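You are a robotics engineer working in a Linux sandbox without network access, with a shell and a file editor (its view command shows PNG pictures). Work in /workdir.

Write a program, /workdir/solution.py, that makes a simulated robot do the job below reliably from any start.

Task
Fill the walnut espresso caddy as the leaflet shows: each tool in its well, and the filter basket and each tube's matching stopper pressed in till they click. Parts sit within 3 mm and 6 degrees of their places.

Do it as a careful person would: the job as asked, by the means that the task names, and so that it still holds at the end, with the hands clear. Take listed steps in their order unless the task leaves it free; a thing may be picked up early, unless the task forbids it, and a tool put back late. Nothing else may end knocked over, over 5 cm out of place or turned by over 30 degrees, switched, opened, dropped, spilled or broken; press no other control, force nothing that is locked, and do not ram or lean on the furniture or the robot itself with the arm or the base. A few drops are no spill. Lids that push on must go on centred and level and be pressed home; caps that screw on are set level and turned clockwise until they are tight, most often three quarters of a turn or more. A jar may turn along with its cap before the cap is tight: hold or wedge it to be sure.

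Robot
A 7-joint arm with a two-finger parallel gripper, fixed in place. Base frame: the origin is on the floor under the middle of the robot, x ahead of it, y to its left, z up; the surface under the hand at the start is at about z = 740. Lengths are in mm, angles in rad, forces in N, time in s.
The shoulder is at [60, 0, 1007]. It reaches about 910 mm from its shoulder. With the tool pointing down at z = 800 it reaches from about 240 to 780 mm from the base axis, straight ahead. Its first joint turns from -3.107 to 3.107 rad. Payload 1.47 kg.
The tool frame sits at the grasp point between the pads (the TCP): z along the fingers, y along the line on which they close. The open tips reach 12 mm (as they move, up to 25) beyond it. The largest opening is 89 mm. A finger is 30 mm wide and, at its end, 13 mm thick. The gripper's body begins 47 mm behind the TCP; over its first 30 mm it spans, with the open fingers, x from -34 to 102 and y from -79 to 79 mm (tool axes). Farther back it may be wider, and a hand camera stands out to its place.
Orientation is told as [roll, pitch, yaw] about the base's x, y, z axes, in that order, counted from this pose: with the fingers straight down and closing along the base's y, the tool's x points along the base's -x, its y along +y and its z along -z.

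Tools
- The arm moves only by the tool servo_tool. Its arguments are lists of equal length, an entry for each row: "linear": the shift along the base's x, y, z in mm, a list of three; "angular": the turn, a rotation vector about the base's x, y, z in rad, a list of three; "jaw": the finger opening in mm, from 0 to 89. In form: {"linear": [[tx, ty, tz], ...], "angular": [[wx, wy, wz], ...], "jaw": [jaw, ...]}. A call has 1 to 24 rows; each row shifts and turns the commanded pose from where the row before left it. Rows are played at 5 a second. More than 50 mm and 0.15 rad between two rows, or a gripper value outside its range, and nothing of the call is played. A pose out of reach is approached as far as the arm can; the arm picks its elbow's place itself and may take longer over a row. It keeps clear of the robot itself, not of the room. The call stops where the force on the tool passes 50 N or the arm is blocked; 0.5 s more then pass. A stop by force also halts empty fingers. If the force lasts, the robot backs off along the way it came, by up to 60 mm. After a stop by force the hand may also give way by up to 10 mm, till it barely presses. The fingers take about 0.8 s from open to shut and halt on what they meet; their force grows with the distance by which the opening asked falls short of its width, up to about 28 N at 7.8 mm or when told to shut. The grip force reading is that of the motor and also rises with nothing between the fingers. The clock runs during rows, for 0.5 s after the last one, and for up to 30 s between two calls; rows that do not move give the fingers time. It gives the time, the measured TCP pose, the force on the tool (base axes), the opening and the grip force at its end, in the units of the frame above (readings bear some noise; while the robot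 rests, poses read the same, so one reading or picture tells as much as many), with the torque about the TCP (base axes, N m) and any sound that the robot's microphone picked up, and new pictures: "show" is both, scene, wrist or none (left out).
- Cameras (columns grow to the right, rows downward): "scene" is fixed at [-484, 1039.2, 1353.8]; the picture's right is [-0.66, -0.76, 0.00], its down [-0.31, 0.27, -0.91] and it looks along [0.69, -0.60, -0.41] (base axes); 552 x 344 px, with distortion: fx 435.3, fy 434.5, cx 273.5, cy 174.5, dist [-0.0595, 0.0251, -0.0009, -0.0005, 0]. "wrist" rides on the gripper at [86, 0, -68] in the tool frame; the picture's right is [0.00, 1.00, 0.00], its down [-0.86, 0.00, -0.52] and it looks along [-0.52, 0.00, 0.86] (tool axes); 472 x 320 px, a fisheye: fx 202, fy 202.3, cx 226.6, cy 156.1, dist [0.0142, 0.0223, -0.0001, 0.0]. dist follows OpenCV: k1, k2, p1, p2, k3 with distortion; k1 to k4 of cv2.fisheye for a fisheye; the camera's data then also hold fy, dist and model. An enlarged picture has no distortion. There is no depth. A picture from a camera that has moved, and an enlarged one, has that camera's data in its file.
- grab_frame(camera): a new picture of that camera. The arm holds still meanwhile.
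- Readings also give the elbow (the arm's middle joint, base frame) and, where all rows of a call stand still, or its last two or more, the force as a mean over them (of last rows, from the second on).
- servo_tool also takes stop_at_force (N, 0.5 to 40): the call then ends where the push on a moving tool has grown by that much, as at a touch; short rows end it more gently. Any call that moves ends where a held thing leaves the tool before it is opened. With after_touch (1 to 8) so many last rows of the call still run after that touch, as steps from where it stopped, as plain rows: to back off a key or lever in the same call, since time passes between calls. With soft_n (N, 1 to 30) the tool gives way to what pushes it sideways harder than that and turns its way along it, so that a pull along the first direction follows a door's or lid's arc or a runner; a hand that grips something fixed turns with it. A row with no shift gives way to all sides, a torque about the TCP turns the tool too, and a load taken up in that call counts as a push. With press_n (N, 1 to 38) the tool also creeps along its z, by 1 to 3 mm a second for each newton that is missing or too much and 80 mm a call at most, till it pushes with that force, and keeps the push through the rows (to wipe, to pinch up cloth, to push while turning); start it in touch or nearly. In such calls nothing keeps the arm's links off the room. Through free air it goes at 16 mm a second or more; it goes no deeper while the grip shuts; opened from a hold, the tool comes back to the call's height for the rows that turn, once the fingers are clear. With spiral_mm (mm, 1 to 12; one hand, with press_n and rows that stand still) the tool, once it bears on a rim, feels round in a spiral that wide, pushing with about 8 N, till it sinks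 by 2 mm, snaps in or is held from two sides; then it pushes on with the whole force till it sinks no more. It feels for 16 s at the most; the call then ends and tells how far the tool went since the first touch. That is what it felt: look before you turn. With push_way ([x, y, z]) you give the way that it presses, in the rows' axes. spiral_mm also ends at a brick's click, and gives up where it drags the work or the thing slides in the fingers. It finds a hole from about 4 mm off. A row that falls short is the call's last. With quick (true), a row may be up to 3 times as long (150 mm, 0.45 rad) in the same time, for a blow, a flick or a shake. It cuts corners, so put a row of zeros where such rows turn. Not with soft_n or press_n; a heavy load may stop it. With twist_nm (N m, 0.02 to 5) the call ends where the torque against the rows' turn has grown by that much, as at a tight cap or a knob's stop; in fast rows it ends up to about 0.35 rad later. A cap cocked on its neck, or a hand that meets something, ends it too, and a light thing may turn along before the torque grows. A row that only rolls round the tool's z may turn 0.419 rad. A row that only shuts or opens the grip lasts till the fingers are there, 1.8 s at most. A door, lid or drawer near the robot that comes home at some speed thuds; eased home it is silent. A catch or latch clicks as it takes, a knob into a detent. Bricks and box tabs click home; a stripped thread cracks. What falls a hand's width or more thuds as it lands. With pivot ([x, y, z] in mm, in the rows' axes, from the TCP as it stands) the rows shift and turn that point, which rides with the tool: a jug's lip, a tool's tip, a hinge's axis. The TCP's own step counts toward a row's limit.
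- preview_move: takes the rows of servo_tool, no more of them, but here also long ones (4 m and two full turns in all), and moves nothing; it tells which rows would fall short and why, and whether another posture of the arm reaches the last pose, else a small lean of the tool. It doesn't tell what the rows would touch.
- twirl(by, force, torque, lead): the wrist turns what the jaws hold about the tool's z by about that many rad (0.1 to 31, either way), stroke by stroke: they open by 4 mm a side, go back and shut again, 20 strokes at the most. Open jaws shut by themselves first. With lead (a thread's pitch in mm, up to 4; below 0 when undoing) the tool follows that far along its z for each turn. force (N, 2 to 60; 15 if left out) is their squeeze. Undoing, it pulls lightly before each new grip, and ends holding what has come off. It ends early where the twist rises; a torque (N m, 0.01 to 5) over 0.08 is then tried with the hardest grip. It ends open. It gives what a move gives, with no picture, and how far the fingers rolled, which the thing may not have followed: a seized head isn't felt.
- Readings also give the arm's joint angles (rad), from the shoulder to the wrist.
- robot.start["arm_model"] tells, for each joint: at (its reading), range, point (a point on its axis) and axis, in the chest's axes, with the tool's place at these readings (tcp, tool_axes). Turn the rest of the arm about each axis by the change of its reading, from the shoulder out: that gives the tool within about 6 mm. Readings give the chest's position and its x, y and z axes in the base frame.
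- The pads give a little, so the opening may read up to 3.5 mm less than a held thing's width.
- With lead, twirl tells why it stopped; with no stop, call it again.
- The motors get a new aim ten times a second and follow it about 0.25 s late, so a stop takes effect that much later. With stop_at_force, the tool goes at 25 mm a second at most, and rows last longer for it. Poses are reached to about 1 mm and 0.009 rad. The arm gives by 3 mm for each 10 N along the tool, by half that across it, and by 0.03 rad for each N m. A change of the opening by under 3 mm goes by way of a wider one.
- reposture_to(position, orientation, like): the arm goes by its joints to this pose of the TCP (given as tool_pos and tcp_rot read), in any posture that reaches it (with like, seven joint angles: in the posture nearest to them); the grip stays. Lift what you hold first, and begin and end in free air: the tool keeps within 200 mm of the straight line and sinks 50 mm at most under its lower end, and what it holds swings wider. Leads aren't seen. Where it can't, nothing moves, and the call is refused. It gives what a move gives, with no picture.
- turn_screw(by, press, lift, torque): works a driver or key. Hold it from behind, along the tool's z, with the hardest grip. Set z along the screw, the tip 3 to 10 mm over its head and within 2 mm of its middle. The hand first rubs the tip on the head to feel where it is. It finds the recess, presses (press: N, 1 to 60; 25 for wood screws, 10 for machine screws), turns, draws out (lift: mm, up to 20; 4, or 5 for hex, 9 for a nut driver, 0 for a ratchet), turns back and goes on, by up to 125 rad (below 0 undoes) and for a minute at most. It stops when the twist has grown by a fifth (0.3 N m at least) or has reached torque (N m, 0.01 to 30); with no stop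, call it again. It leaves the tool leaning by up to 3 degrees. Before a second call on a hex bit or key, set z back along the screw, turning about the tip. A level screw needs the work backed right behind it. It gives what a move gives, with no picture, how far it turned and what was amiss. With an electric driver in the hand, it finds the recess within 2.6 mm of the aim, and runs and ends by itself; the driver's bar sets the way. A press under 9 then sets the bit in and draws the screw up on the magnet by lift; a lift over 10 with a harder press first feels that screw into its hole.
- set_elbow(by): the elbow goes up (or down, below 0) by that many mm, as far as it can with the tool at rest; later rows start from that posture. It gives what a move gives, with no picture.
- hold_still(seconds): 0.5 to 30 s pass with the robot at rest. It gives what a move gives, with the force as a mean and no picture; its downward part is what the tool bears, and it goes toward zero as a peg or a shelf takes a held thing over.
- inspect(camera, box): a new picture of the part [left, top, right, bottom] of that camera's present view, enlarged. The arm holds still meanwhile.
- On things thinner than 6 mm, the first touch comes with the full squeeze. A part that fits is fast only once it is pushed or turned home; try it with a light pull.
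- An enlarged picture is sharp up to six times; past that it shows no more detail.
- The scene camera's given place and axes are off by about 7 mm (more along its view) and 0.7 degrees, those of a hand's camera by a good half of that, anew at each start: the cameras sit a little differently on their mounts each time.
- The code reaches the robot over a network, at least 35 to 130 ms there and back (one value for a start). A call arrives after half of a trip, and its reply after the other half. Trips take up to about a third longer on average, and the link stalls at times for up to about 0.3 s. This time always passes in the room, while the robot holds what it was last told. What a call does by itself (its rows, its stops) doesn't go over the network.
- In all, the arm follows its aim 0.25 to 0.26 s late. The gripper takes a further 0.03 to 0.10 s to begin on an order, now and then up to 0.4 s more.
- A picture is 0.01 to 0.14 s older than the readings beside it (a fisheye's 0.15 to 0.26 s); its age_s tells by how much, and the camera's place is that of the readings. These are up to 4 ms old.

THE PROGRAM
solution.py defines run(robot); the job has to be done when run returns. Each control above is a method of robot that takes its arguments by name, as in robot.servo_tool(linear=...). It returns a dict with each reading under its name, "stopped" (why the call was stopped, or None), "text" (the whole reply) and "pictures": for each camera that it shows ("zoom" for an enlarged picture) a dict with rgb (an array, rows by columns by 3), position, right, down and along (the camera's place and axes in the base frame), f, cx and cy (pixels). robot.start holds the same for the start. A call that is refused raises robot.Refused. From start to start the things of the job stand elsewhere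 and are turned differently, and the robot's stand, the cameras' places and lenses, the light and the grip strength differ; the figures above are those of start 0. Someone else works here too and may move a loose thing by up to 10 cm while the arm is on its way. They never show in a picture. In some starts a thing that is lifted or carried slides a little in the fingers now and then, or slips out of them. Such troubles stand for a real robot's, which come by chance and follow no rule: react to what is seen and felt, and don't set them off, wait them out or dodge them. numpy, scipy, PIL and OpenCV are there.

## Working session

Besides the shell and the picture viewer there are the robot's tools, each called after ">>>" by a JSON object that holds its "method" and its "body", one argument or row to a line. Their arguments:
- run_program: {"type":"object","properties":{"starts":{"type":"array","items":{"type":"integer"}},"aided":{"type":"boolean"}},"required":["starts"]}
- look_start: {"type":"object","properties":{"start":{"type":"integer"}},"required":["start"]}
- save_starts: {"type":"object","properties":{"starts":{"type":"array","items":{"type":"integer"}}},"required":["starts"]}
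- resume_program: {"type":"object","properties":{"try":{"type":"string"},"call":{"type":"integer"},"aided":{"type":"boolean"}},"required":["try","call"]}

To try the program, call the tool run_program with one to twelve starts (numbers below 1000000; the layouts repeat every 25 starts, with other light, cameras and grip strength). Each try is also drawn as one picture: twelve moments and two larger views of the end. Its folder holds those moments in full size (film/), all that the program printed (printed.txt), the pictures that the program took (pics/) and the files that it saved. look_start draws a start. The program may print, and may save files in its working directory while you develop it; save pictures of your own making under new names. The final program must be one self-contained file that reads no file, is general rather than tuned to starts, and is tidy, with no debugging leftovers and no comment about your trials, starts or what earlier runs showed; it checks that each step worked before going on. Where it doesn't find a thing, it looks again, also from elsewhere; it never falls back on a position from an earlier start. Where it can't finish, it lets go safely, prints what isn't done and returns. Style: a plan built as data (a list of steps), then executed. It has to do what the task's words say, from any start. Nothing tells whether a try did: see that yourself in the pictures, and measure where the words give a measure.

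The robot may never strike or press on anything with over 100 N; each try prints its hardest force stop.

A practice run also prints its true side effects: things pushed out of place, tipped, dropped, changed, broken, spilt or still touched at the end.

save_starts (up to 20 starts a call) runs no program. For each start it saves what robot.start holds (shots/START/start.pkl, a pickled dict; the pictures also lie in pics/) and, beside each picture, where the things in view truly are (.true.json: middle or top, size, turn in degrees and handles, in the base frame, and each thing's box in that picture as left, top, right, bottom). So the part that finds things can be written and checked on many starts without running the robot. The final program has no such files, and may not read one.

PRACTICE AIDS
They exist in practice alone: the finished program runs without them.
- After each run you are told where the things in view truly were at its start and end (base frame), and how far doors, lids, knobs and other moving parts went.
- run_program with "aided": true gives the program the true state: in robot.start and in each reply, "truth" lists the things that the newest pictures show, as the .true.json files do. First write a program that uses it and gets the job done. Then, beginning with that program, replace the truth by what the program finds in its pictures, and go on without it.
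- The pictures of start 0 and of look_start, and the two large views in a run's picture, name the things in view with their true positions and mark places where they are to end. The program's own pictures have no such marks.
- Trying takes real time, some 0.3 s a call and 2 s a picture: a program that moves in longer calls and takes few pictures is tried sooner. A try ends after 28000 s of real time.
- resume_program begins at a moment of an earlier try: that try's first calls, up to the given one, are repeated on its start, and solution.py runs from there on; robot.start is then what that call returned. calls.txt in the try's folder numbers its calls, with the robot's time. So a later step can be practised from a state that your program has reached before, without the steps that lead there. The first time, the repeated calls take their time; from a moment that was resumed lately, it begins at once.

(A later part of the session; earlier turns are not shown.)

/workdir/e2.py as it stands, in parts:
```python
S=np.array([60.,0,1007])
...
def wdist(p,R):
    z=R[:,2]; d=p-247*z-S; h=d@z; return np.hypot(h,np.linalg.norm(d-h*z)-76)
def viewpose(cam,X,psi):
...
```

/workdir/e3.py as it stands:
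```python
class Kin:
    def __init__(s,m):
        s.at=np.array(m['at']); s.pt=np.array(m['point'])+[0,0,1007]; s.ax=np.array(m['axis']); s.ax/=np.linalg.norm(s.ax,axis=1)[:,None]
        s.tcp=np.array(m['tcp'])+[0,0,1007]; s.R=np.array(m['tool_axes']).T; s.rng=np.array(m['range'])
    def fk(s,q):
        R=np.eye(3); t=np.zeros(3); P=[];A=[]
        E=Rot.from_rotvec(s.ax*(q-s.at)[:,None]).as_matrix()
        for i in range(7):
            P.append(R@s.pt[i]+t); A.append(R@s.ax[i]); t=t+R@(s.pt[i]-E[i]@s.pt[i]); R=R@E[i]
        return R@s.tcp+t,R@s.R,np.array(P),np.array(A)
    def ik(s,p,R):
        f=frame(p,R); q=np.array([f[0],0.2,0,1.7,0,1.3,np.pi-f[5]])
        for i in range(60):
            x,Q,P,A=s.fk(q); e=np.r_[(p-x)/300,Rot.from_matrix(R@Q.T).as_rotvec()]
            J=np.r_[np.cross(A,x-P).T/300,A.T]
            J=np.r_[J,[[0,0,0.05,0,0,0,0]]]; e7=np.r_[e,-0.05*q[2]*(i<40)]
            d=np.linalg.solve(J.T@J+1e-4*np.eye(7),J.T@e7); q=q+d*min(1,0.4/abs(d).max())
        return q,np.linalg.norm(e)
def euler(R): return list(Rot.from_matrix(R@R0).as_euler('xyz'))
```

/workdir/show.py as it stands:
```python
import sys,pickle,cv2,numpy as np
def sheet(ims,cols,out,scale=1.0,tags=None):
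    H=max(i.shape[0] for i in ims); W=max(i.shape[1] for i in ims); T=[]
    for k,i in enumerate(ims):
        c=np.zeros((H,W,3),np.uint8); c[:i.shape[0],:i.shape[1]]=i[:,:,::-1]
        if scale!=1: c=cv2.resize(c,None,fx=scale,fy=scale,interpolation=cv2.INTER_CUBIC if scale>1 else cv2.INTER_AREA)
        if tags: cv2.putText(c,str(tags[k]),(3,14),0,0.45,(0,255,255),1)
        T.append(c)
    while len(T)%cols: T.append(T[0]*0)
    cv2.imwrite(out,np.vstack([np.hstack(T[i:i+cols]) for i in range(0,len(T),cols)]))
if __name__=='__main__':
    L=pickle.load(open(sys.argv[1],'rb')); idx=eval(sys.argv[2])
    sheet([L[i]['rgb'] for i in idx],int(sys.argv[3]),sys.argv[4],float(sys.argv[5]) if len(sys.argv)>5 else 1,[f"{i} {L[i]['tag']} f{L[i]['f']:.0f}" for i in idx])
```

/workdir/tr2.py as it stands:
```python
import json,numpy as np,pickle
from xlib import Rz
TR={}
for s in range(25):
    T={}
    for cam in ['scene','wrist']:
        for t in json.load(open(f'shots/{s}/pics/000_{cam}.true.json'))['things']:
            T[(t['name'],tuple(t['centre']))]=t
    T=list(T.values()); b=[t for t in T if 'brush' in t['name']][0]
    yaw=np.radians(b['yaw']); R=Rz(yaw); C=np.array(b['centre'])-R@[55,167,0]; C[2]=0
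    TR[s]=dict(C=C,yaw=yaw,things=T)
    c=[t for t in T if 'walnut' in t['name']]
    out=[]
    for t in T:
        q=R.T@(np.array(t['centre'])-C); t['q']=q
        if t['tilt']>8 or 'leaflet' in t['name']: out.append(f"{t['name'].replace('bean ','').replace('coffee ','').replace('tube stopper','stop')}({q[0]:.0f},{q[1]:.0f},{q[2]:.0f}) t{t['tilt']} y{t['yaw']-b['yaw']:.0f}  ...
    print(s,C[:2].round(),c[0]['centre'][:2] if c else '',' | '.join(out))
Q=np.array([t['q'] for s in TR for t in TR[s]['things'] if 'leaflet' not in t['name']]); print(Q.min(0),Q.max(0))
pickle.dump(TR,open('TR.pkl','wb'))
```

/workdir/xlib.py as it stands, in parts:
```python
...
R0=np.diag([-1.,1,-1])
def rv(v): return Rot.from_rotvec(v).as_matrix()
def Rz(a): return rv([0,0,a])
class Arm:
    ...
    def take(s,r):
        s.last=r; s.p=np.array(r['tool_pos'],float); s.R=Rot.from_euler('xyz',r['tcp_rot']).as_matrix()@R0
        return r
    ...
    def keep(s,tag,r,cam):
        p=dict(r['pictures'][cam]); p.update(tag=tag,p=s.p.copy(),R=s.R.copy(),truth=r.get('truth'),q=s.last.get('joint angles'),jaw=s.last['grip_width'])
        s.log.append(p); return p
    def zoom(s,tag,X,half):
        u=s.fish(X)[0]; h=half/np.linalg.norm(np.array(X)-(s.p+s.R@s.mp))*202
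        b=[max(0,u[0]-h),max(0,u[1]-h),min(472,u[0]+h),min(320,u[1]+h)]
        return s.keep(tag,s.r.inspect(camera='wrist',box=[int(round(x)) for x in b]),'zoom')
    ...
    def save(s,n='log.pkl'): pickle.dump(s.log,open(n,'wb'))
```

```bash
cd /workdir; grep -v ^err runs/007*/printed.txt | head -56 | cut -c1-150; sed -i 's/006_start26/007_start26/; s/^for p in V\[:12\].*/print([p["tag"] for p in V])/' g5.py; sed -i "s/if p\['tag'\].startswith('cal')/if p['tag'] in ('cal2','cal3')/" g5.py; python3 g5.py
```

```text
ik [ 0.67 -0.33 -0.    2.32 -0.43  0.99  0.76] 0.0
rep 4.9 [-0.3 -0.4 -0.1] [ 0. -4.  4.] [0.634, -0.335, 0.028, 2.325, -0.422, 0.983, 0.754] fk [-0.1 -0.5 -0.1]
hold 6.0 [-0.2 -0.4 -0.1] [ 0. -4.  4.] [0.635, -0.333, 0.028, 2.325, -0.422, 0.983, 0.752] fk [-0.4 -0.1 -0.9]
[0, 0, 0] 7.1 [-0.2 -0.4 -0.1] [ 0. -4.  4.] [0.635, -0.333, 0.028, 2.325, -0.422, 0.983, 0.752] fk [-0.4 -0.1 -0.9]
[0, 0, 0] 8.0 [-0.2 -0.4 -0.1] [ 0. -4.  4.] [0.635, -0.333, 0.028, 2.325, -0.422, 0.983, 0.752] fk [-0.4 -0.1 -0.9]
[0.3, 0, 0] 9.0 [-0.2 -0.4 -0.1] [ 0. -4.  4.] [0.635, -0.333, 0.028, 2.325, -0.422, 0.983, 0.752] fk [-0.4 -0.1 -0.9]
[0.3, 0, 0] 10.0 [-0.2 -0.4 -0.1] [ 0. -4.  4.] [0.635, -0.333, 0.028, 2.325, -0.422, 0.983, 0.752] fk [-0.4 -0.1 -0.9]
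[0.3, 0, 0] 10.9 [ 1.   0.6 -0.3] [ 0. -4.  4.] [0.634, -0.33, 0.028, 2.32, -0.422, 0.983, 0.754] fk [-0.2 -0.6  0.3]
[-0.3, 0, 0] 11.9 [ 1.   0.6 -0.2] [ 0. -4.  4.] [0.634, -0.33, 0.028, 2.32, -0.422, 0.983, 0.754] fk [-0.2 -0.6  0.2]
[-0.3, 0, 0] 12.9 [-0.3 -0.3 -0.1] [ 0. -4.  4.] [0.634, -0.335, 0.028, 2.325, -0.422, 0.983, 0.752] fk [-0.1 -0.6 -0.1]
[-0.3, 0, 0] 13.8 [-0.2 -0.3 -0.1] [ 0. -4.  4.] [0.634, -0.333, 0.028, 2.325, -0.422, 0.983, 0.752] fk [-0.2 -0.6 -0.9]
ik [ 0.19 -0.59  0.    2.61  0.3   0.73 -0.47] 0.0
swing 15.3 [-0.2  0.3 -0.6] [-2.  1. -2.] [0.707, -0.661, -0.473, 2.616, -0.171, 0.709, -0.106] fk [0.1 0.6 0.6]
elbow 16.3 [ 0.2  0.2 -0.6] [-4.  3. -4.] [0.583, -0.627, -0.36, 2.616, -0.049, 0.702, -0.194] fk [ 0.4 -0.3  0.8]
hold 17.5 [ 0.2  0.2 -0.4] [-4.  3. -4.] [0.585, -0.627, -0.36, 2.616, -0.049, 0.702, -0.194] fk [0.2 0.5 0.6]
[0, 0, 0] 18.5 [ 0.2  0.2 -0.4] [-4.  3. -4.] [0.585, -0.627, -0.36, 2.616, -0.049, 0.702, -0.194] fk [0.2 0.5 0.6]
[0, 0, 0] 19.5 [ 0.2  0.2 -0.4] [-4.  3. -4.] [0.585, -0.627, -0.36, 2.616, -0.049, 0.702, -0.194] fk [0.2 0.5 0.6]
[0.3, 0, 0] 20.5 [ 0.2  0.2 -0.4] [-4.  3. -4.] [0.585, -0.627, -0.36, 2.616, -0.049, 0.702, -0.194] fk [0.2 0.5 0.6]
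[0.3, 0, 0] 21.4 [ 1.4  0.2 -0.3] [-3.  2. -4.] [0.585, -0.623, -0.363, 2.615, -0.049, 0.7, -0.195] fk [-0.1 -0.4 -0.4]
[0.3, 0, 0] 22.4 [ 1.3  0.2 -0.3] [-3.  2. -4.] [0.585, -0.623, -0.361, 2.615, -0.049, 0.7, -0.195] fk [-0.2  0.2 -0.2]
[-0.3, 0, 0] 23.4 [ 1.3  0.2 -0.3] [-3.  2. -4.] [0.585, -0.623, -0.361, 2.615, -0.049, 0.7, -0.195] fk [-0.2  0.2 -0.2]
[-0.3, 0, 0] 24.3 [ 0.2  0.2 -0.4] [-3.  2. -4.] [0.585, -0.628, -0.36, 2.618, -0.049, 0.702, -0.194] fk [-0.4  0.5 -0. ]
[-0.3, 0, 0] 25.3 [ 0.2  0.2 -0.3] [-3.  2. -4.] [0.585, -0.627, -0.36, 2.618, -0.049, 0.702, -0.194] fk [-0.4  0.5 -0.5]
ik [ 0.66 -0.    0.    1.98 -0.36  1.2   0.48] 0.0
rep 27.0 [-0.2  0.6 -0.3] [-4. -3. -3.] [0.649, 0.002, 0.012, 1.976, -0.363, 1.206, 0.49] fk [-0.1 -0.1 -0.6]
hold 28.1 [-0.2  0.3  0. ] [-2. -3. -3.] [0.649, 0.0, 0.01, 1.977, -0.363, 1.204, 0.489] fk [ 0.5 -0.4 -0.2]
[0, 0, 0] 29.1 [-0.2  0.3 -0.1] [-2. -3. -3.] [0.649, 0.0, 0.01, 1.977, -0.363, 1.204, 0.489] fk [ 0.5 -0.4 -0.1]
[0, 0, 0] 30.1 [-0.2  0.3  0. ] [-2. -3. -3.] [0.649, 0.0, 0.01, 1.977, -0.363, 1.204, 0.489] fk [ 0.5 -0.4 -0.2]
[0.3, 0, 0] 31.1 [-0.2  0.3  0. ] [-2. -3. -3.] [0.649, 0.0, 0.01, 1.977, -0.363, 1.204, 0.489] fk [ 0.5 -0.4 -0.2]
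[0.3, 0, 0] 32.0 [ 1.1  0.1 -0.2] [-2. -3. -3.] [0.648, 0.002, 0.01, 1.974, -0.363, 1.204, 0.487] fk [ 0.1 -0.1  0.3]
[0.3, 0, 0] 33.0 [ 1.   0.2 -0.2] [-2. -3. -3.] [0.648, 0.002, 0.01, 1.974, -0.363, 1.204, 0.487] fk [ 0.2 -0.2  0.3]
[-0.3, 0, 0] 34.0 [ 1.   0.2 -0.2] [-2. -3. -3.] [0.648, 0.002, 0.01, 1.974, -0.363, 1.204, 0.487] fk [ 0.2 -0.2  0.3]
[-0.3, 0, 0] 35.0 [ 1.   0.2 -0.2] [-2. -3. -3.] [0.648, 0.002, 0.01, 1.974, -0.363, 1.204, 0.487] fk [ 0.2 -0.2  0.3]
[-0.3, 0, 0] 35.9 [ 1.   0.2 -0.2] [-2. -3. -3.] [0.648, 0.002, 0.01, 1.974, -0.363, 1.204, 0.487] fk [ 0.2 -0.2  0.3]
ik [ 0.94 -0.06  0.    2.23 -0.73  1.19  1.7 ] 0.0
swing 37.8 [-1.2  0.1  0.4] [ 3. -1.  7.] [0.752, -0.072, 0.185, 2.236, -0.723, 1.173, 1.682] fk [ 0.  -0.7  0.3]
elbow 38.7 [-0.9 -0.3 -0. ] [3. 4. 8.] [0.752, -0.07, 0.185, 2.236, -0.721, 1.173, 1.679] fk [-0.7 -0.3 -0.4]
hold 39.8 [-0.9 -0.3  0.1] [3. 4. 8.] [0.752, -0.072, 0.185, 2.236, -0.721, 1.173, 1.679] fk [-0.6 -0.2  0.3]
ik [-0.03  0.53  0.    1.31  0.39  1.72 -2.31] 0.0
rep 45.2 [0.3 0.  0.1] [-2.  1. -3.] [-0.021, 0.527, -0.007, 1.311, 0.398, 1.721, -2.309] fk [ 0.1 -0.2  0.2]
hold 46.4 [0.  0.  0.2] [-2.  1. -3.] [-0.019, 0.525, -0.007, 1.314, 0.396, 1.719, -2.309] fk [-0.   0.4 -0.1]
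ik [ 0.34  0.54  0.    1.08 -0.03  1.77  0.97] 0.0
swing 51.7 [-0.6  1.1 -1. ] [ 1. -1.  1.] [0.632, 0.576, -0.473, 1.087, 0.188, 1.778, 0.843] fk [0.2 0.2 0.3]
elbow 52.6 [-0.3  0.5 -0.9] [2. 1. 3.] [0.63, 0.576, -0.473, 1.087, 0.188, 1.778, 0.84] fk [ 0.2 -0.3  0.2]
hold 53.7 [-0.3  0.5 -0.9] [2. 1. 3.] [0.63, 0.576, -0.473, 1.087, 0.188, 1.778, 0.84] fk [ 0.2 -0.3  0.2]
ik [ 0.92  0.76 -0.    1.   -0.57  1.94  1.83] 0.0
rep 55.8 [0.3 0.2 0.3] [-2.  2. -2.] [0.932, 0.768, -0.024, 0.995, -0.56, 1.944, 1.819] fk [-0.5  0.6 -0.3]
hold 57.0 [ 0.4 -0.  -0.1] [-0.  1. -3.] [0.932, 0.764, -0.026, 1.0, -0.56, 1.941, 1.822] fk [-0.2 -0.   0.7]
ik [ 0.99  0.39 -0.    1.62 -0.63  1.63  2.31] 0.0
rep 58.7 [-0.  -0.5 -0.4] [-1. -2.  2.] [1.014, 0.386, -0.03, 1.63, -0.623, 1.625, 2.304] fk [ 0.5 -1.  -0.5]
hold 59.8 [ 0.3 -0.1  0.1] [-2.  1.  2.] [1.014, 0.387, -0.028, 1.625, -0.621, 1.627, 2.302] fk [-0.2  0.2 -0.1]
ik [ 0.58  0.43 -0.    1.31 -0.26  1.65  1.16] 0.0
swing 62.1 [-0.4 -0.4 -0.2] [-0. -2. -1.] [0.592, 0.429, -0.012, 1.321, -0.251, 1.649, 1.155] fk [-0.6  1.1  0.1]
elbow 63.0 [-0.6 -0.2 -0.1] [-1. -3. -1.] [0.592, 0.428, -0.012, 1.321, -0.253, 1.649, 1.159] fk [-0.1  0.5  0.6]
hold 64.1 [-0.6 -0.2 -0.1] [-1. -3. -1.] [0.592, 0.428, -0.012, 1.321, -0.253, 1.649, 1.159] fk [-0.1  0.5  0.6]
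ik [-0.04  0.32 -0.    1.57  0.42  1.53 -1.37] 0.0
given [  2.6601  -2.3713  -3.6214  -0.0004   0.0069   0.0047  -0.5     -0.5      0.     502.6827 162.6867 780.0684  -0.789 ] 0.15166666666666664
given [  2.7242  -2.4109  -3.23    -0.0004   0.007    0.0046  -0.3771  -0.5355  -0.0013 502.6846 162.6872 780.0889  -0.7889] 0.15083333333333335
[[ 0.04  0.06  0.04 -0.04  0.01  0.19 -0.3  -0.01 -0.03  0.06 -0.14  0.11]
 [-0.08  0.14 -0.17 -0.07 -0.04 -0.13  0.01 -0.07  0.24  0.14 -0.14  0.24]
 [-0.39 -0.11  0.11 -0.36  0.02  0.4   0.1  -0.35 -0.2   0.33 -0.08 -0.38]
 [ 0.14  0.13  0.12  0.14  0.11  0.07  0.12  0.12  0.1   0.1   0.12  0.14]]
[0.12002076 0.13977098 0.26251243 0.01963203]
tool [  3.3099  -2.7839  -3.6039   0.0039   0.0056   0.0015  -0.5     -0.5      0.     502.5406 163.4185 781.5998  -0.7849] 0.15749999999999997
tool [  2.818   -2.4051  -2.7707   0.0032   0.005    0.0008  -1.3146   0.1456  -0.0031 502.5491 163.4528 781.6767  -0.7842] 0.15583333333333335
[[-0.07 -0.12 -0.14  0.16 -0.14 -0.08  0.05 -0.    0.07  0.12  0.22  0.  ]
 [ 0.11 -0.11  0.    0.12  0.08  0.19  0.09 -0.3  -0.18 -0.13  0.2  -0.03]
 [-0.92 -0.33 -0.63 -0.04 -0.21  0.94  0.66 -1.71  0.45 -0.07  0.22  0.54]
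 [ 0.14  0.11  0.1   0.13  0.1   0.09  0.11  0.15  0.1   0.1   0.12  0.14]]
[0.11336762 0.14940999 0.71297384 0.01891134]
fk [  2.9904  -2.5581  -3.5899   0.0018   0.0063   0.0028  -0.5     -0.5      0.     502.6139 163.0633 780.8324  -0.7867] 0.12916666666666668
fk [  2.7763  -2.3259  -3.2067   0.0014   0.0059   0.0025  -0.8725  -0.0817  -0.0015 502.6173 163.0838 780.871   -0.7864] 0.12666666666666668
[[-0.02 -0.04 -0.05  0.07 -0.06  0.05 -0.13 -0.01  0.02  0.08  0.03  0.06]
 [ 0.01  0.01 -0.09  0.01  0.01  0.03  0.05 -0.2   0.01 -0.01  0.01  0.1 ]
 [-0.63 -0.22 -0.24 -0.16 -0.08  0.68  0.41 -0.99  0.15  0.14  0.09  0.11]
 [ 0.14  0.12  0.11  0.14  0.1   0.08  0.12  0.13  0.09  0.1   0.11  0.14]]
[0.06122858 0.07042331 0.424609   0.01936492]
['cal2', 'cal2', 'cal2', 'cal2', 'cal2', 'cal2', 'cal2', 'cal2', 'cal2', 'cal2', 'cal2', 'cal2']
```

```bash
cd /workdir
cat > e4r.py <<'E'
def run(robot):
    a=Arm(robot); K=Kin(robot.start['arm_model'])
    b=[t for t in robot.start['truth'] if 'brush' in t['name']][0]
    Rc=Rz(np.radians(b['yaw'])); C=np.array(b['centre'])-Rc@[55,167,0]; C[2]=0
    W=lambda x,y,z: C+Rc@[x,y,z]
    rng=np.random.default_rng(int(abs(robot.start['pictures']['scene']['position'][0])))
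    a.keep('start',robot.start,'wrist'); a.keep('scene',robot.start,'scene')
    def goto(p,R):
        q,e=K.ik(p,R)
        try: a.take(robot.reposture_to(position=list(p),orientation=euler(R),like=list(q)))
        except robot.Refused as ex: print('refused',ex,p.round(),q.round(2),wdist(p,R)); return False
        a.take(robot.hold_still(seconds=0.5)); return True
    for cam,psi in [((-110,-40,1060),1.6),((110,-40,1060),4.6),((130,120,1060),1.8),((-130,120,1060),4.4)]:
        p,R=viewpose(W(*cam),W(0,0,781),psi)
        if goto(p,R): a.zoom('cal',W(0,0,781),160)
    T={}
    for x,y in [(-350,170),(-350,0),(-180,0),(-180,170),(-10,170),(-10,0),(150,0),(150,170),(290,170),(290,0)]:
        X=W(x,40+y*0.55,752); cam=W(x,y,1090)
        for k in range(20):
            p,R=viewpose(cam,X,np.pi)
            if wdist(p,R)<635: break
            cam[:2]-=15*(cam[:2]-S[:2])/np.linalg.norm(cam[:2]-S[:2])
        if goto(p,R):
            v=a.zoom('survey',X,195)
            for t in v['truth']: T[(t['name'],tuple(t['centre']))]=t
    print(len(T))
    for t in T.values():
        if 'caddy' in t['name']: continue
        if t['tilt']<5 and 'porta' not in t['name'] and rng.random()>0.25: continue
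        X=np.array(t['centre']); az=np.arctan2(X[1],X[0]-60)
        for psi in (np.pi-1.1,np.pi+1.1):
            for tilt in np.arange(0,0.9,0.05):
                R=Rz(az)@rv([0,-tilt,0])@Rz(psi)@R0; p=X-R[:,2]*140
                if wdist(p,R)<635: break
            if goto(p,R): v=a.zoom(t['name'],X,max(t['size'])*0.5+25); v['X']=X
    a.save()
E
cat xlib.py e2.py e3.py e4r.py > solution.py
```

```text
(no output)
```

>>> {"method": "run_program", "body": {
  "starts": [100,103,105,116],
  "aided": true
}}

```text
start 100: the program crashed; ended at 112 s after 78 calls; force stops 0; side effects: none; picture: runs/008_start100/film.png
truly, at the start (base frame, mm): yellow bean tube middle [172.0, 447.0, 794.0], turned -52.0 degrees; red bean tube middle [595.0, 197.0, 794.0], turned -5.0 degrees; teal bean tube middle [660.0, 347.0, 752.0], turned 134.0 degrees; basket brush middle [554.0, 278.0, 806.0], turned -45.0 degrees; black dosing cup middle [226.0, 339.0, 781.0], turned 5.0 degrees; shot glass middle [266.0, 531.0, 780.0], turned 178.0 degrees; shot glass middle [554.0, -88.0, 780.0], turned 137.0 degrees; coffee tamper middle [75.0, 457.0, 782.0], turned 102.0 degrees; copper coffee leveller middle [357.0, 434.0, 769.0], turned -33.0 degrees; portafilter middle [712.0, 72.0, 766.0], turned -179.0 degrees; yellow tube stopper middle [160.0, 553.0, 750.0], turned 159.0 degrees; red tube stopper middle [249.0, 610.0, 750.0], turned -23.0 degrees; teal tube stopper middle [460.0, 428.0, 762.0], turned 50.0 degrees; filter basket middle [554.0, 2.0, 765.0], turned -45.0 degrees; walnut espresso caddy middle [397.0, 199.0, 774.0], turned -45.0 degrees; espresso caddy board middle [440.0, 243.0, 756.0], turned -45.0 degrees
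truly, at the end (base frame, mm): yellow bean tube middle [172.0, 447.0, 794.0], turned -52.0 degrees; red bean tube middle [595.0, 197.0, 794.0], turned -5.0 degrees; teal bean tube middle [660.0, 347.0, 752.0], turned 134.0 degrees; basket brush middle [554.0, 278.0, 806.0], turned -45.0 degrees; black dosing cup middle [226.0, 339.0, 781.0], turned 5.0 degrees; shot glass middle [266.0, 531.0, 780.0], turned 178.0 degrees; shot glass middle [554.0, -88.0, 780.0], turned 137.0 degrees; coffee tamper middle [75.0, 457.0, 782.0], turned 102.0 degrees; copper coffee leveller middle [357.0, 434.0, 769.0], turned -33.0 degrees; portafilter middle [712.0, 72.0, 766.0], turned -179.0 degrees; yellow tube stopper middle [160.0, 553.0, 750.0], turned 159.0 degrees; red tube stopper middle [249.0, 610.0, 750.0], turned -23.0 degrees; teal tube stopper middle [460.0, 428.0, 762.0], turned 50.0 degrees; filter basket middle [554.0, 2.0, 765.0], turned -45.0 degrees; cream t-shirt middle [828.0, 292.0, 776.0]; espresso caddy board middle [440.0, 243.0, 756.0], turned -45.0 degrees
18
Traceback (most recent call last):
  File "solution.py", line 123, in run
    if t['tilt']<5 and 'porta' not in t['name'] and rng.random()>0.25: continue
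       ~^^^^^^^^
KeyError: 'tilt'

start 103: the program crashed; ended at 107 s after 82 calls; force stops 0; side effects: none; picture: runs/008_start103/film.png
truly, at the start (base frame, mm): yellow bean tube middle [521.0, 539.0, 752.0], turned -45.0 degrees; red bean tube middle [664.0, 161.0, 794.0], turned -51.0 degrees; teal bean tube middle [348.0, 464.0, 794.0], turned -174.0 degrees; basket brush middle [660.0, 243.0, 806.0], turned -45.0 degrees; black dosing cup middle [285.0, 510.0, 776.0], turned 55.0 degrees; shot glass middle [358.0, 594.0, 773.0], turned 65.0 degrees; shot glass middle [763.0, 300.0, 761.0], turned 133.0 degrees; coffee tamper middle [190.0, 439.0, 777.0], turned 109.0 degrees; copper coffee leveller middle [388.0, 380.0, 769.0], turned 49.0 degrees; portafilter middle [835.0, 30.0, 766.0], turned -70.0 degrees; yellow tube stopper middle [432.0, 544.0, 762.0], turned 29.0 degrees; red tube stopper middle [238.0, 249.0, 753.0], turned -44.0 degrees; teal tube stopper middle [242.0, 328.0, 762.0], turned 173.0 degrees; filter basket middle [639.0, -66.0, 765.0], turned 59.0 degrees; walnut espresso caddy middle [503.0, 164.0, 774.0], turned -45.0 degrees
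truly, at the end (base frame, mm): yellow bean tube middle [521.0, 539.0, 752.0], turned -45.0 degrees; red bean tube middle [664.0, 161.0, 794.0], turned -51.0 degrees; teal bean tube middle [348.0, 464.0, 794.0], turned -174.0 degrees; basket brush middle [660.0, 243.0, 806.0], turned -45.0 degrees; black dosing cup middle [285.0, 510.0, 776.0], turned 55.0 degrees; shot glass middle [358.0, 594.0, 773.0], turned 65.0 degrees; shot glass middle [763.0, 300.0, 761.0], turned 133.0 degrees; coffee tamper middle [190.0, 439.0, 777.0], turned 109.0 degrees; copper coffee leveller middle [388.0, 380.0, 769.0], turned 49.0 degrees; portafilter middle [835.0, 30.0, 766.0], turned -70.0 degrees; yellow tube stopper middle [432.0, 544.0, 762.0], turned 29.0 degrees; red tube stopper middle [238.0, 249.0, 753.0], turned -44.0 degrees; teal tube stopper middle [242.0, 328.0, 762.0], turned 173.0 degrees; filter basket middle [639.0, -66.0, 765.0], turned 59.0 degrees; walnut espresso caddy middle [503.0, 164.0, 774.0], turned -45.0 degrees; espresso caddy board middle [547.0, 207.0, 756.0], turned -45.0 degrees
refused it found no way there; nothing moved [606. 210. 999.] [ 0.42  1.18 -0.01  0.1  -0.11  2.32  1.33] 673.1452779768148
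18
Traceback (most recent call last):
  File "solution.py", line 123, in run
    if t['tilt']<5 and 'porta' not in t['name'] and rng.random()>0.25: continue
       ~^^^^^^^^
KeyError: 'tilt'

start 105: the program crashed; ended at 111 s after 84 calls; force stops 0; side effects: none; picture: runs/008_start105/film.png
truly, at the start (base frame, mm): yellow bean tube middle [420.0, -478.0, 794.0], turned 85.0 degrees; red bean tube middle [365.0, -79.0, 794.0], turned -178.0 degrees; teal bean tube middle [495.0, -270.0, 794.0], turned -164.0 degrees; basket brush middle [538.0, -345.0, 806.0], turned -90.0 degrees; black dosing cup middle [256.0, 29.0, 776.0], turned 113.0 degrees; shot glass middle [505.0, 115.0, 768.0], turned -131.0 degrees; shot glass middle [548.0, -468.0, 780.0], turned -135.0 degrees; coffee tamper middle [452.0, 20.0, 789.0], turned 140.0 degrees; copper coffee leveller middle [261.0, -83.0, 766.0], turned -91.0 degrees; portafilter middle [409.0, -603.0, 766.0], turned -90.0 degrees; yellow tube stopper middle [604.0, -93.0, 753.0], turned 99.0 degrees; red tube stopper middle [381.0, 7.0, 762.0], turned 126.0 degrees; teal tube stopper middle [375.0, 101.0, 752.0], turned 170.0 degrees; filter basket middle [310.0, -622.0, 765.0], turned -61.0 degrees; espresso caddy leaflet middle [763.0, -125.0, 873.0], turned -79.0 degrees; walnut espresso caddy middle [371.0, -290.0, 774.0], turned -90.0 degrees
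truly, at the end (base frame, mm): yellow bean tube middle [420.0, -478.0, 794.0], turned 85.0 degrees; red bean tube middle [365.0, -79.0, 794.0], turned -178.0 degrees; teal bean tube middle [495.0, -270.0, 794.0], turned -164.0 degrees; basket brush middle [538.0, -345.0, 806.0], turned -90.0 degrees; black dosing cup middle [256.0, 29.0, 776.0], turned 113.0 degrees; shot glass middle [505.0, 115.0, 768.0], turned -131.0 degrees; shot glass middle [548.0, -468.0, 780.0], turned -135.0 degrees; coffee tamper middle [452.0, 20.0, 789.0], turned 140.0 degrees; copper coffee leveller middle [261.0, -83.0, 766.0], turned -91.0 degrees; portafilter middle [409.0, -603.0, 766.0], turned -90.0 degrees; yellow tube stopper middle [604.0, -93.0, 753.0], turned 99.0 degrees; red tube stopper middle [381.0, 7.0, 762.0], turned 126.0 degrees; teal tube stopper middle [375.0, 101.0, 752.0], turned 170.0 degrees; filter basket middle [310.0, -622.0, 765.0], turned -61.0 degrees; walnut espresso caddy middle [371.0, -290.0, 774.0], turned -90.0 degrees; espresso caddy board middle [433.0, -290.0, 756.0], turned -90.0 degrees
18
Traceback (most recent call last):
  File "solution.py", line 123, in run
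    if t['tilt']<5 and 'porta' not in t['name'] and rng.random()>0.25: continue
       ~^^^^^^^^
KeyError: 'tilt'

start 116: the program crashed; ended at 108 s after 82 calls; force stops 0; side effects: none; picture: runs/008_start116/film.png
truly, at the start (base frame, mm): yellow bean tube middle [745.0, 270.0, 782.0], turned 78.0 degrees; red bean tube middle [343.0, 469.0, 794.0], turned 111.0 degrees; teal bean tube middle [673.0, 364.0, 765.0], turned -20.0 degrees; basket brush middle [695.0, 207.0, 806.0], turned -45.0 degrees; black dosing cup middle [395.0, 517.0, 781.0], turned -152.0 degrees; shot glass middle [244.0, 406.0, 773.0], turned 4.0 degrees; shot glass middle [738.0, 118.0, 780.0], turned 51.0 degrees; coffee tamper middle [154.0, 376.0, 761.0], turned 54.0 degrees; copper coffee leveller middle [263.0, 284.0, 769.0], turned 129.0 degrees; portafilter middle [871.0, -39.0, 766.0], turned -77.0 degrees; yellow tube stopper middle [387.0, 316.0, 762.0], turned 159.0 degrees; red tube stopper middle [565.0, 412.0, 762.0], turned 0.0 degrees; teal tube stopper middle [499.0, 376.0, 762.0], turned 70.0 degrees; filter basket middle [670.0, -156.0, 762.0], turned -173.0 degrees; walnut espresso caddy middle [538.0, 128.0, 774.0], turned -45.0 degrees; espresso caddy board middle [582.0, 172.0, 756.0], turned -45.0 degrees
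truly, at the end (base frame, mm): yellow bean tube middle [745.0, 270.0, 782.0], turned 78.0 degrees; red bean tube middle [343.0, 469.0, 794.0], turned 111.0 degrees; teal bean tube middle [673.0, 364.0, 765.0], turned -20.0 degrees; basket brush middle [695.0, 207.0, 806.0], turned -45.0 degrees; black dosing cup middle [395.0, 517.0, 781.0], turned -152.0 degrees; shot glass middle [244.0, 406.0, 773.0], turned 4.0 degrees; shot glass middle [738.0, 118.0, 780.0], turned 51.0 degrees; coffee tamper middle [154.0, 376.0, 761.0], turned 54.0 degrees; copper coffee leveller middle [263.0, 284.0, 769.0], turned 129.0 degrees; portafilter middle [871.0, -39.0, 766.0], turned -77.0 degrees; yellow tube stopper middle [387.0, 316.0, 762.0], turned 159.0 degrees; red tube stopper middle [565.0, 412.0, 762.0], turned 0.0 degrees; teal tube stopper middle [499.0, 376.0, 762.0], turned 70.0 degrees; filter basket middle [670.0, -156.0, 762.0], turned -173.0 degrees; walnut espresso caddy middle [538.0, 128.0, 774.0], turned -45.0 degrees; espresso caddy board middle [582.0, 172.0, 756.0], turned -45.0 degrees
refused it found no way there; nothing moved [646. 177. 996.] [ 0.36  1.21 -0.01  0.1  -0.14  2.32  1.36] 701.6079205718829
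18
Traceback (most recent call last):
  File "solution.py", line 123, in run
    if t['tilt']<5 and 'porta' not in t['name'] and rng.random()>0.25: continue
       ~^^^^^^^^
KeyError: 'tilt'
```

```bash
cd /workdir; ls runs; cat runs/*start1??/printed.txt; python3 show.py runs/*start103/log.pkl "range(6,16)" 4 v/a.png;  python3 show.py runs/*start103/log.pkl "range(16,len(L))" 6 v/b.png 0.65
```

```text
002_start1
004_start1
005_start1
006_start26
007_start26
008_start100
008_start103
008_start105
008_start116
18
Traceback (most recent call last):
  File "solution.py", line 123, in run
    if t['tilt']<5 and 'porta' not in t['name'] and rng.random()>0.25: continue
       ~^^^^^^^^
KeyError: 'tilt'
refused it found no way there; nothing moved [606. 210. 999.] [ 0.42  1.18 -0.01  0.1  -0.11  2.32  1.33] 673.1452779768148
18
Traceback (most recent call last):
  File "solution.py", line 123, in run
    if t['tilt']<5 and 'porta' not in t['name'] and rng.random()>0.25: continue
       ~^^^^^^^^
KeyError: 'tilt'
18
Traceback (most recent call last):
  File "solution.py", line 123, in run
    if t['tilt']<5 and 'porta' not in t['name'] and rng.random()>0.25: continue
       ~^^^^^^^^
KeyError: 'tilt'
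refused it found no way there; nothing moved [646. 177. 996.] [ 0.36  1.21 -0.01  0.1  -0.14  2.32  1.36] 701.6079205718829
18
Traceback (most recent call last):
  File "solution.py", line 123, in run
    if t['tilt']<5 and 'porta' not in t['name'] and rng.random()>0.25: continue
       ~^^^^^^^^
KeyError: 'tilt'Traceback (most recent call last):
  File "/workdir/show.py", line 12, in <module>
    L=pickle.load(open(sys.argv[1],'rb')); idx=eval(sys.argv[2])
                  ~~~~^^^^^^^^^^^^^^^^^^
FileNotFoundError: [Errno 2] No such file or directory: 'runs/*start103/log.pkl'
Traceback (most recent call last):
  File "/workdir/show.py", line 12, in <module>
    L=pickle.load(open(sys.argv[1],'rb')); idx=eval(sys.argv[2])
                  ~~~~^^^^^^^^^^^^^^^^^^
FileNotFoundError: [Errno 2] No such file or directory: 'runs/*start103/log.pkl'
```

```bash
cd /workdir; rm -rf runs/008*; sed -i "s/if 'caddy' in t\['name'\]: continue/if 'caddy' in t['name'] or 'tilt' not in t: continue/; s/print(len(T))/a.save()/" e4r.py; sed -i "s/((130,120,1060),1.8),((-130,120,1060),4.4)/((100,60,1060),2.2),((-130,120,1060),4.2)/" e4r.py; cat xlib.py e2.py e3.py e4r.py > solution.py
```

```text
(no output)
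```

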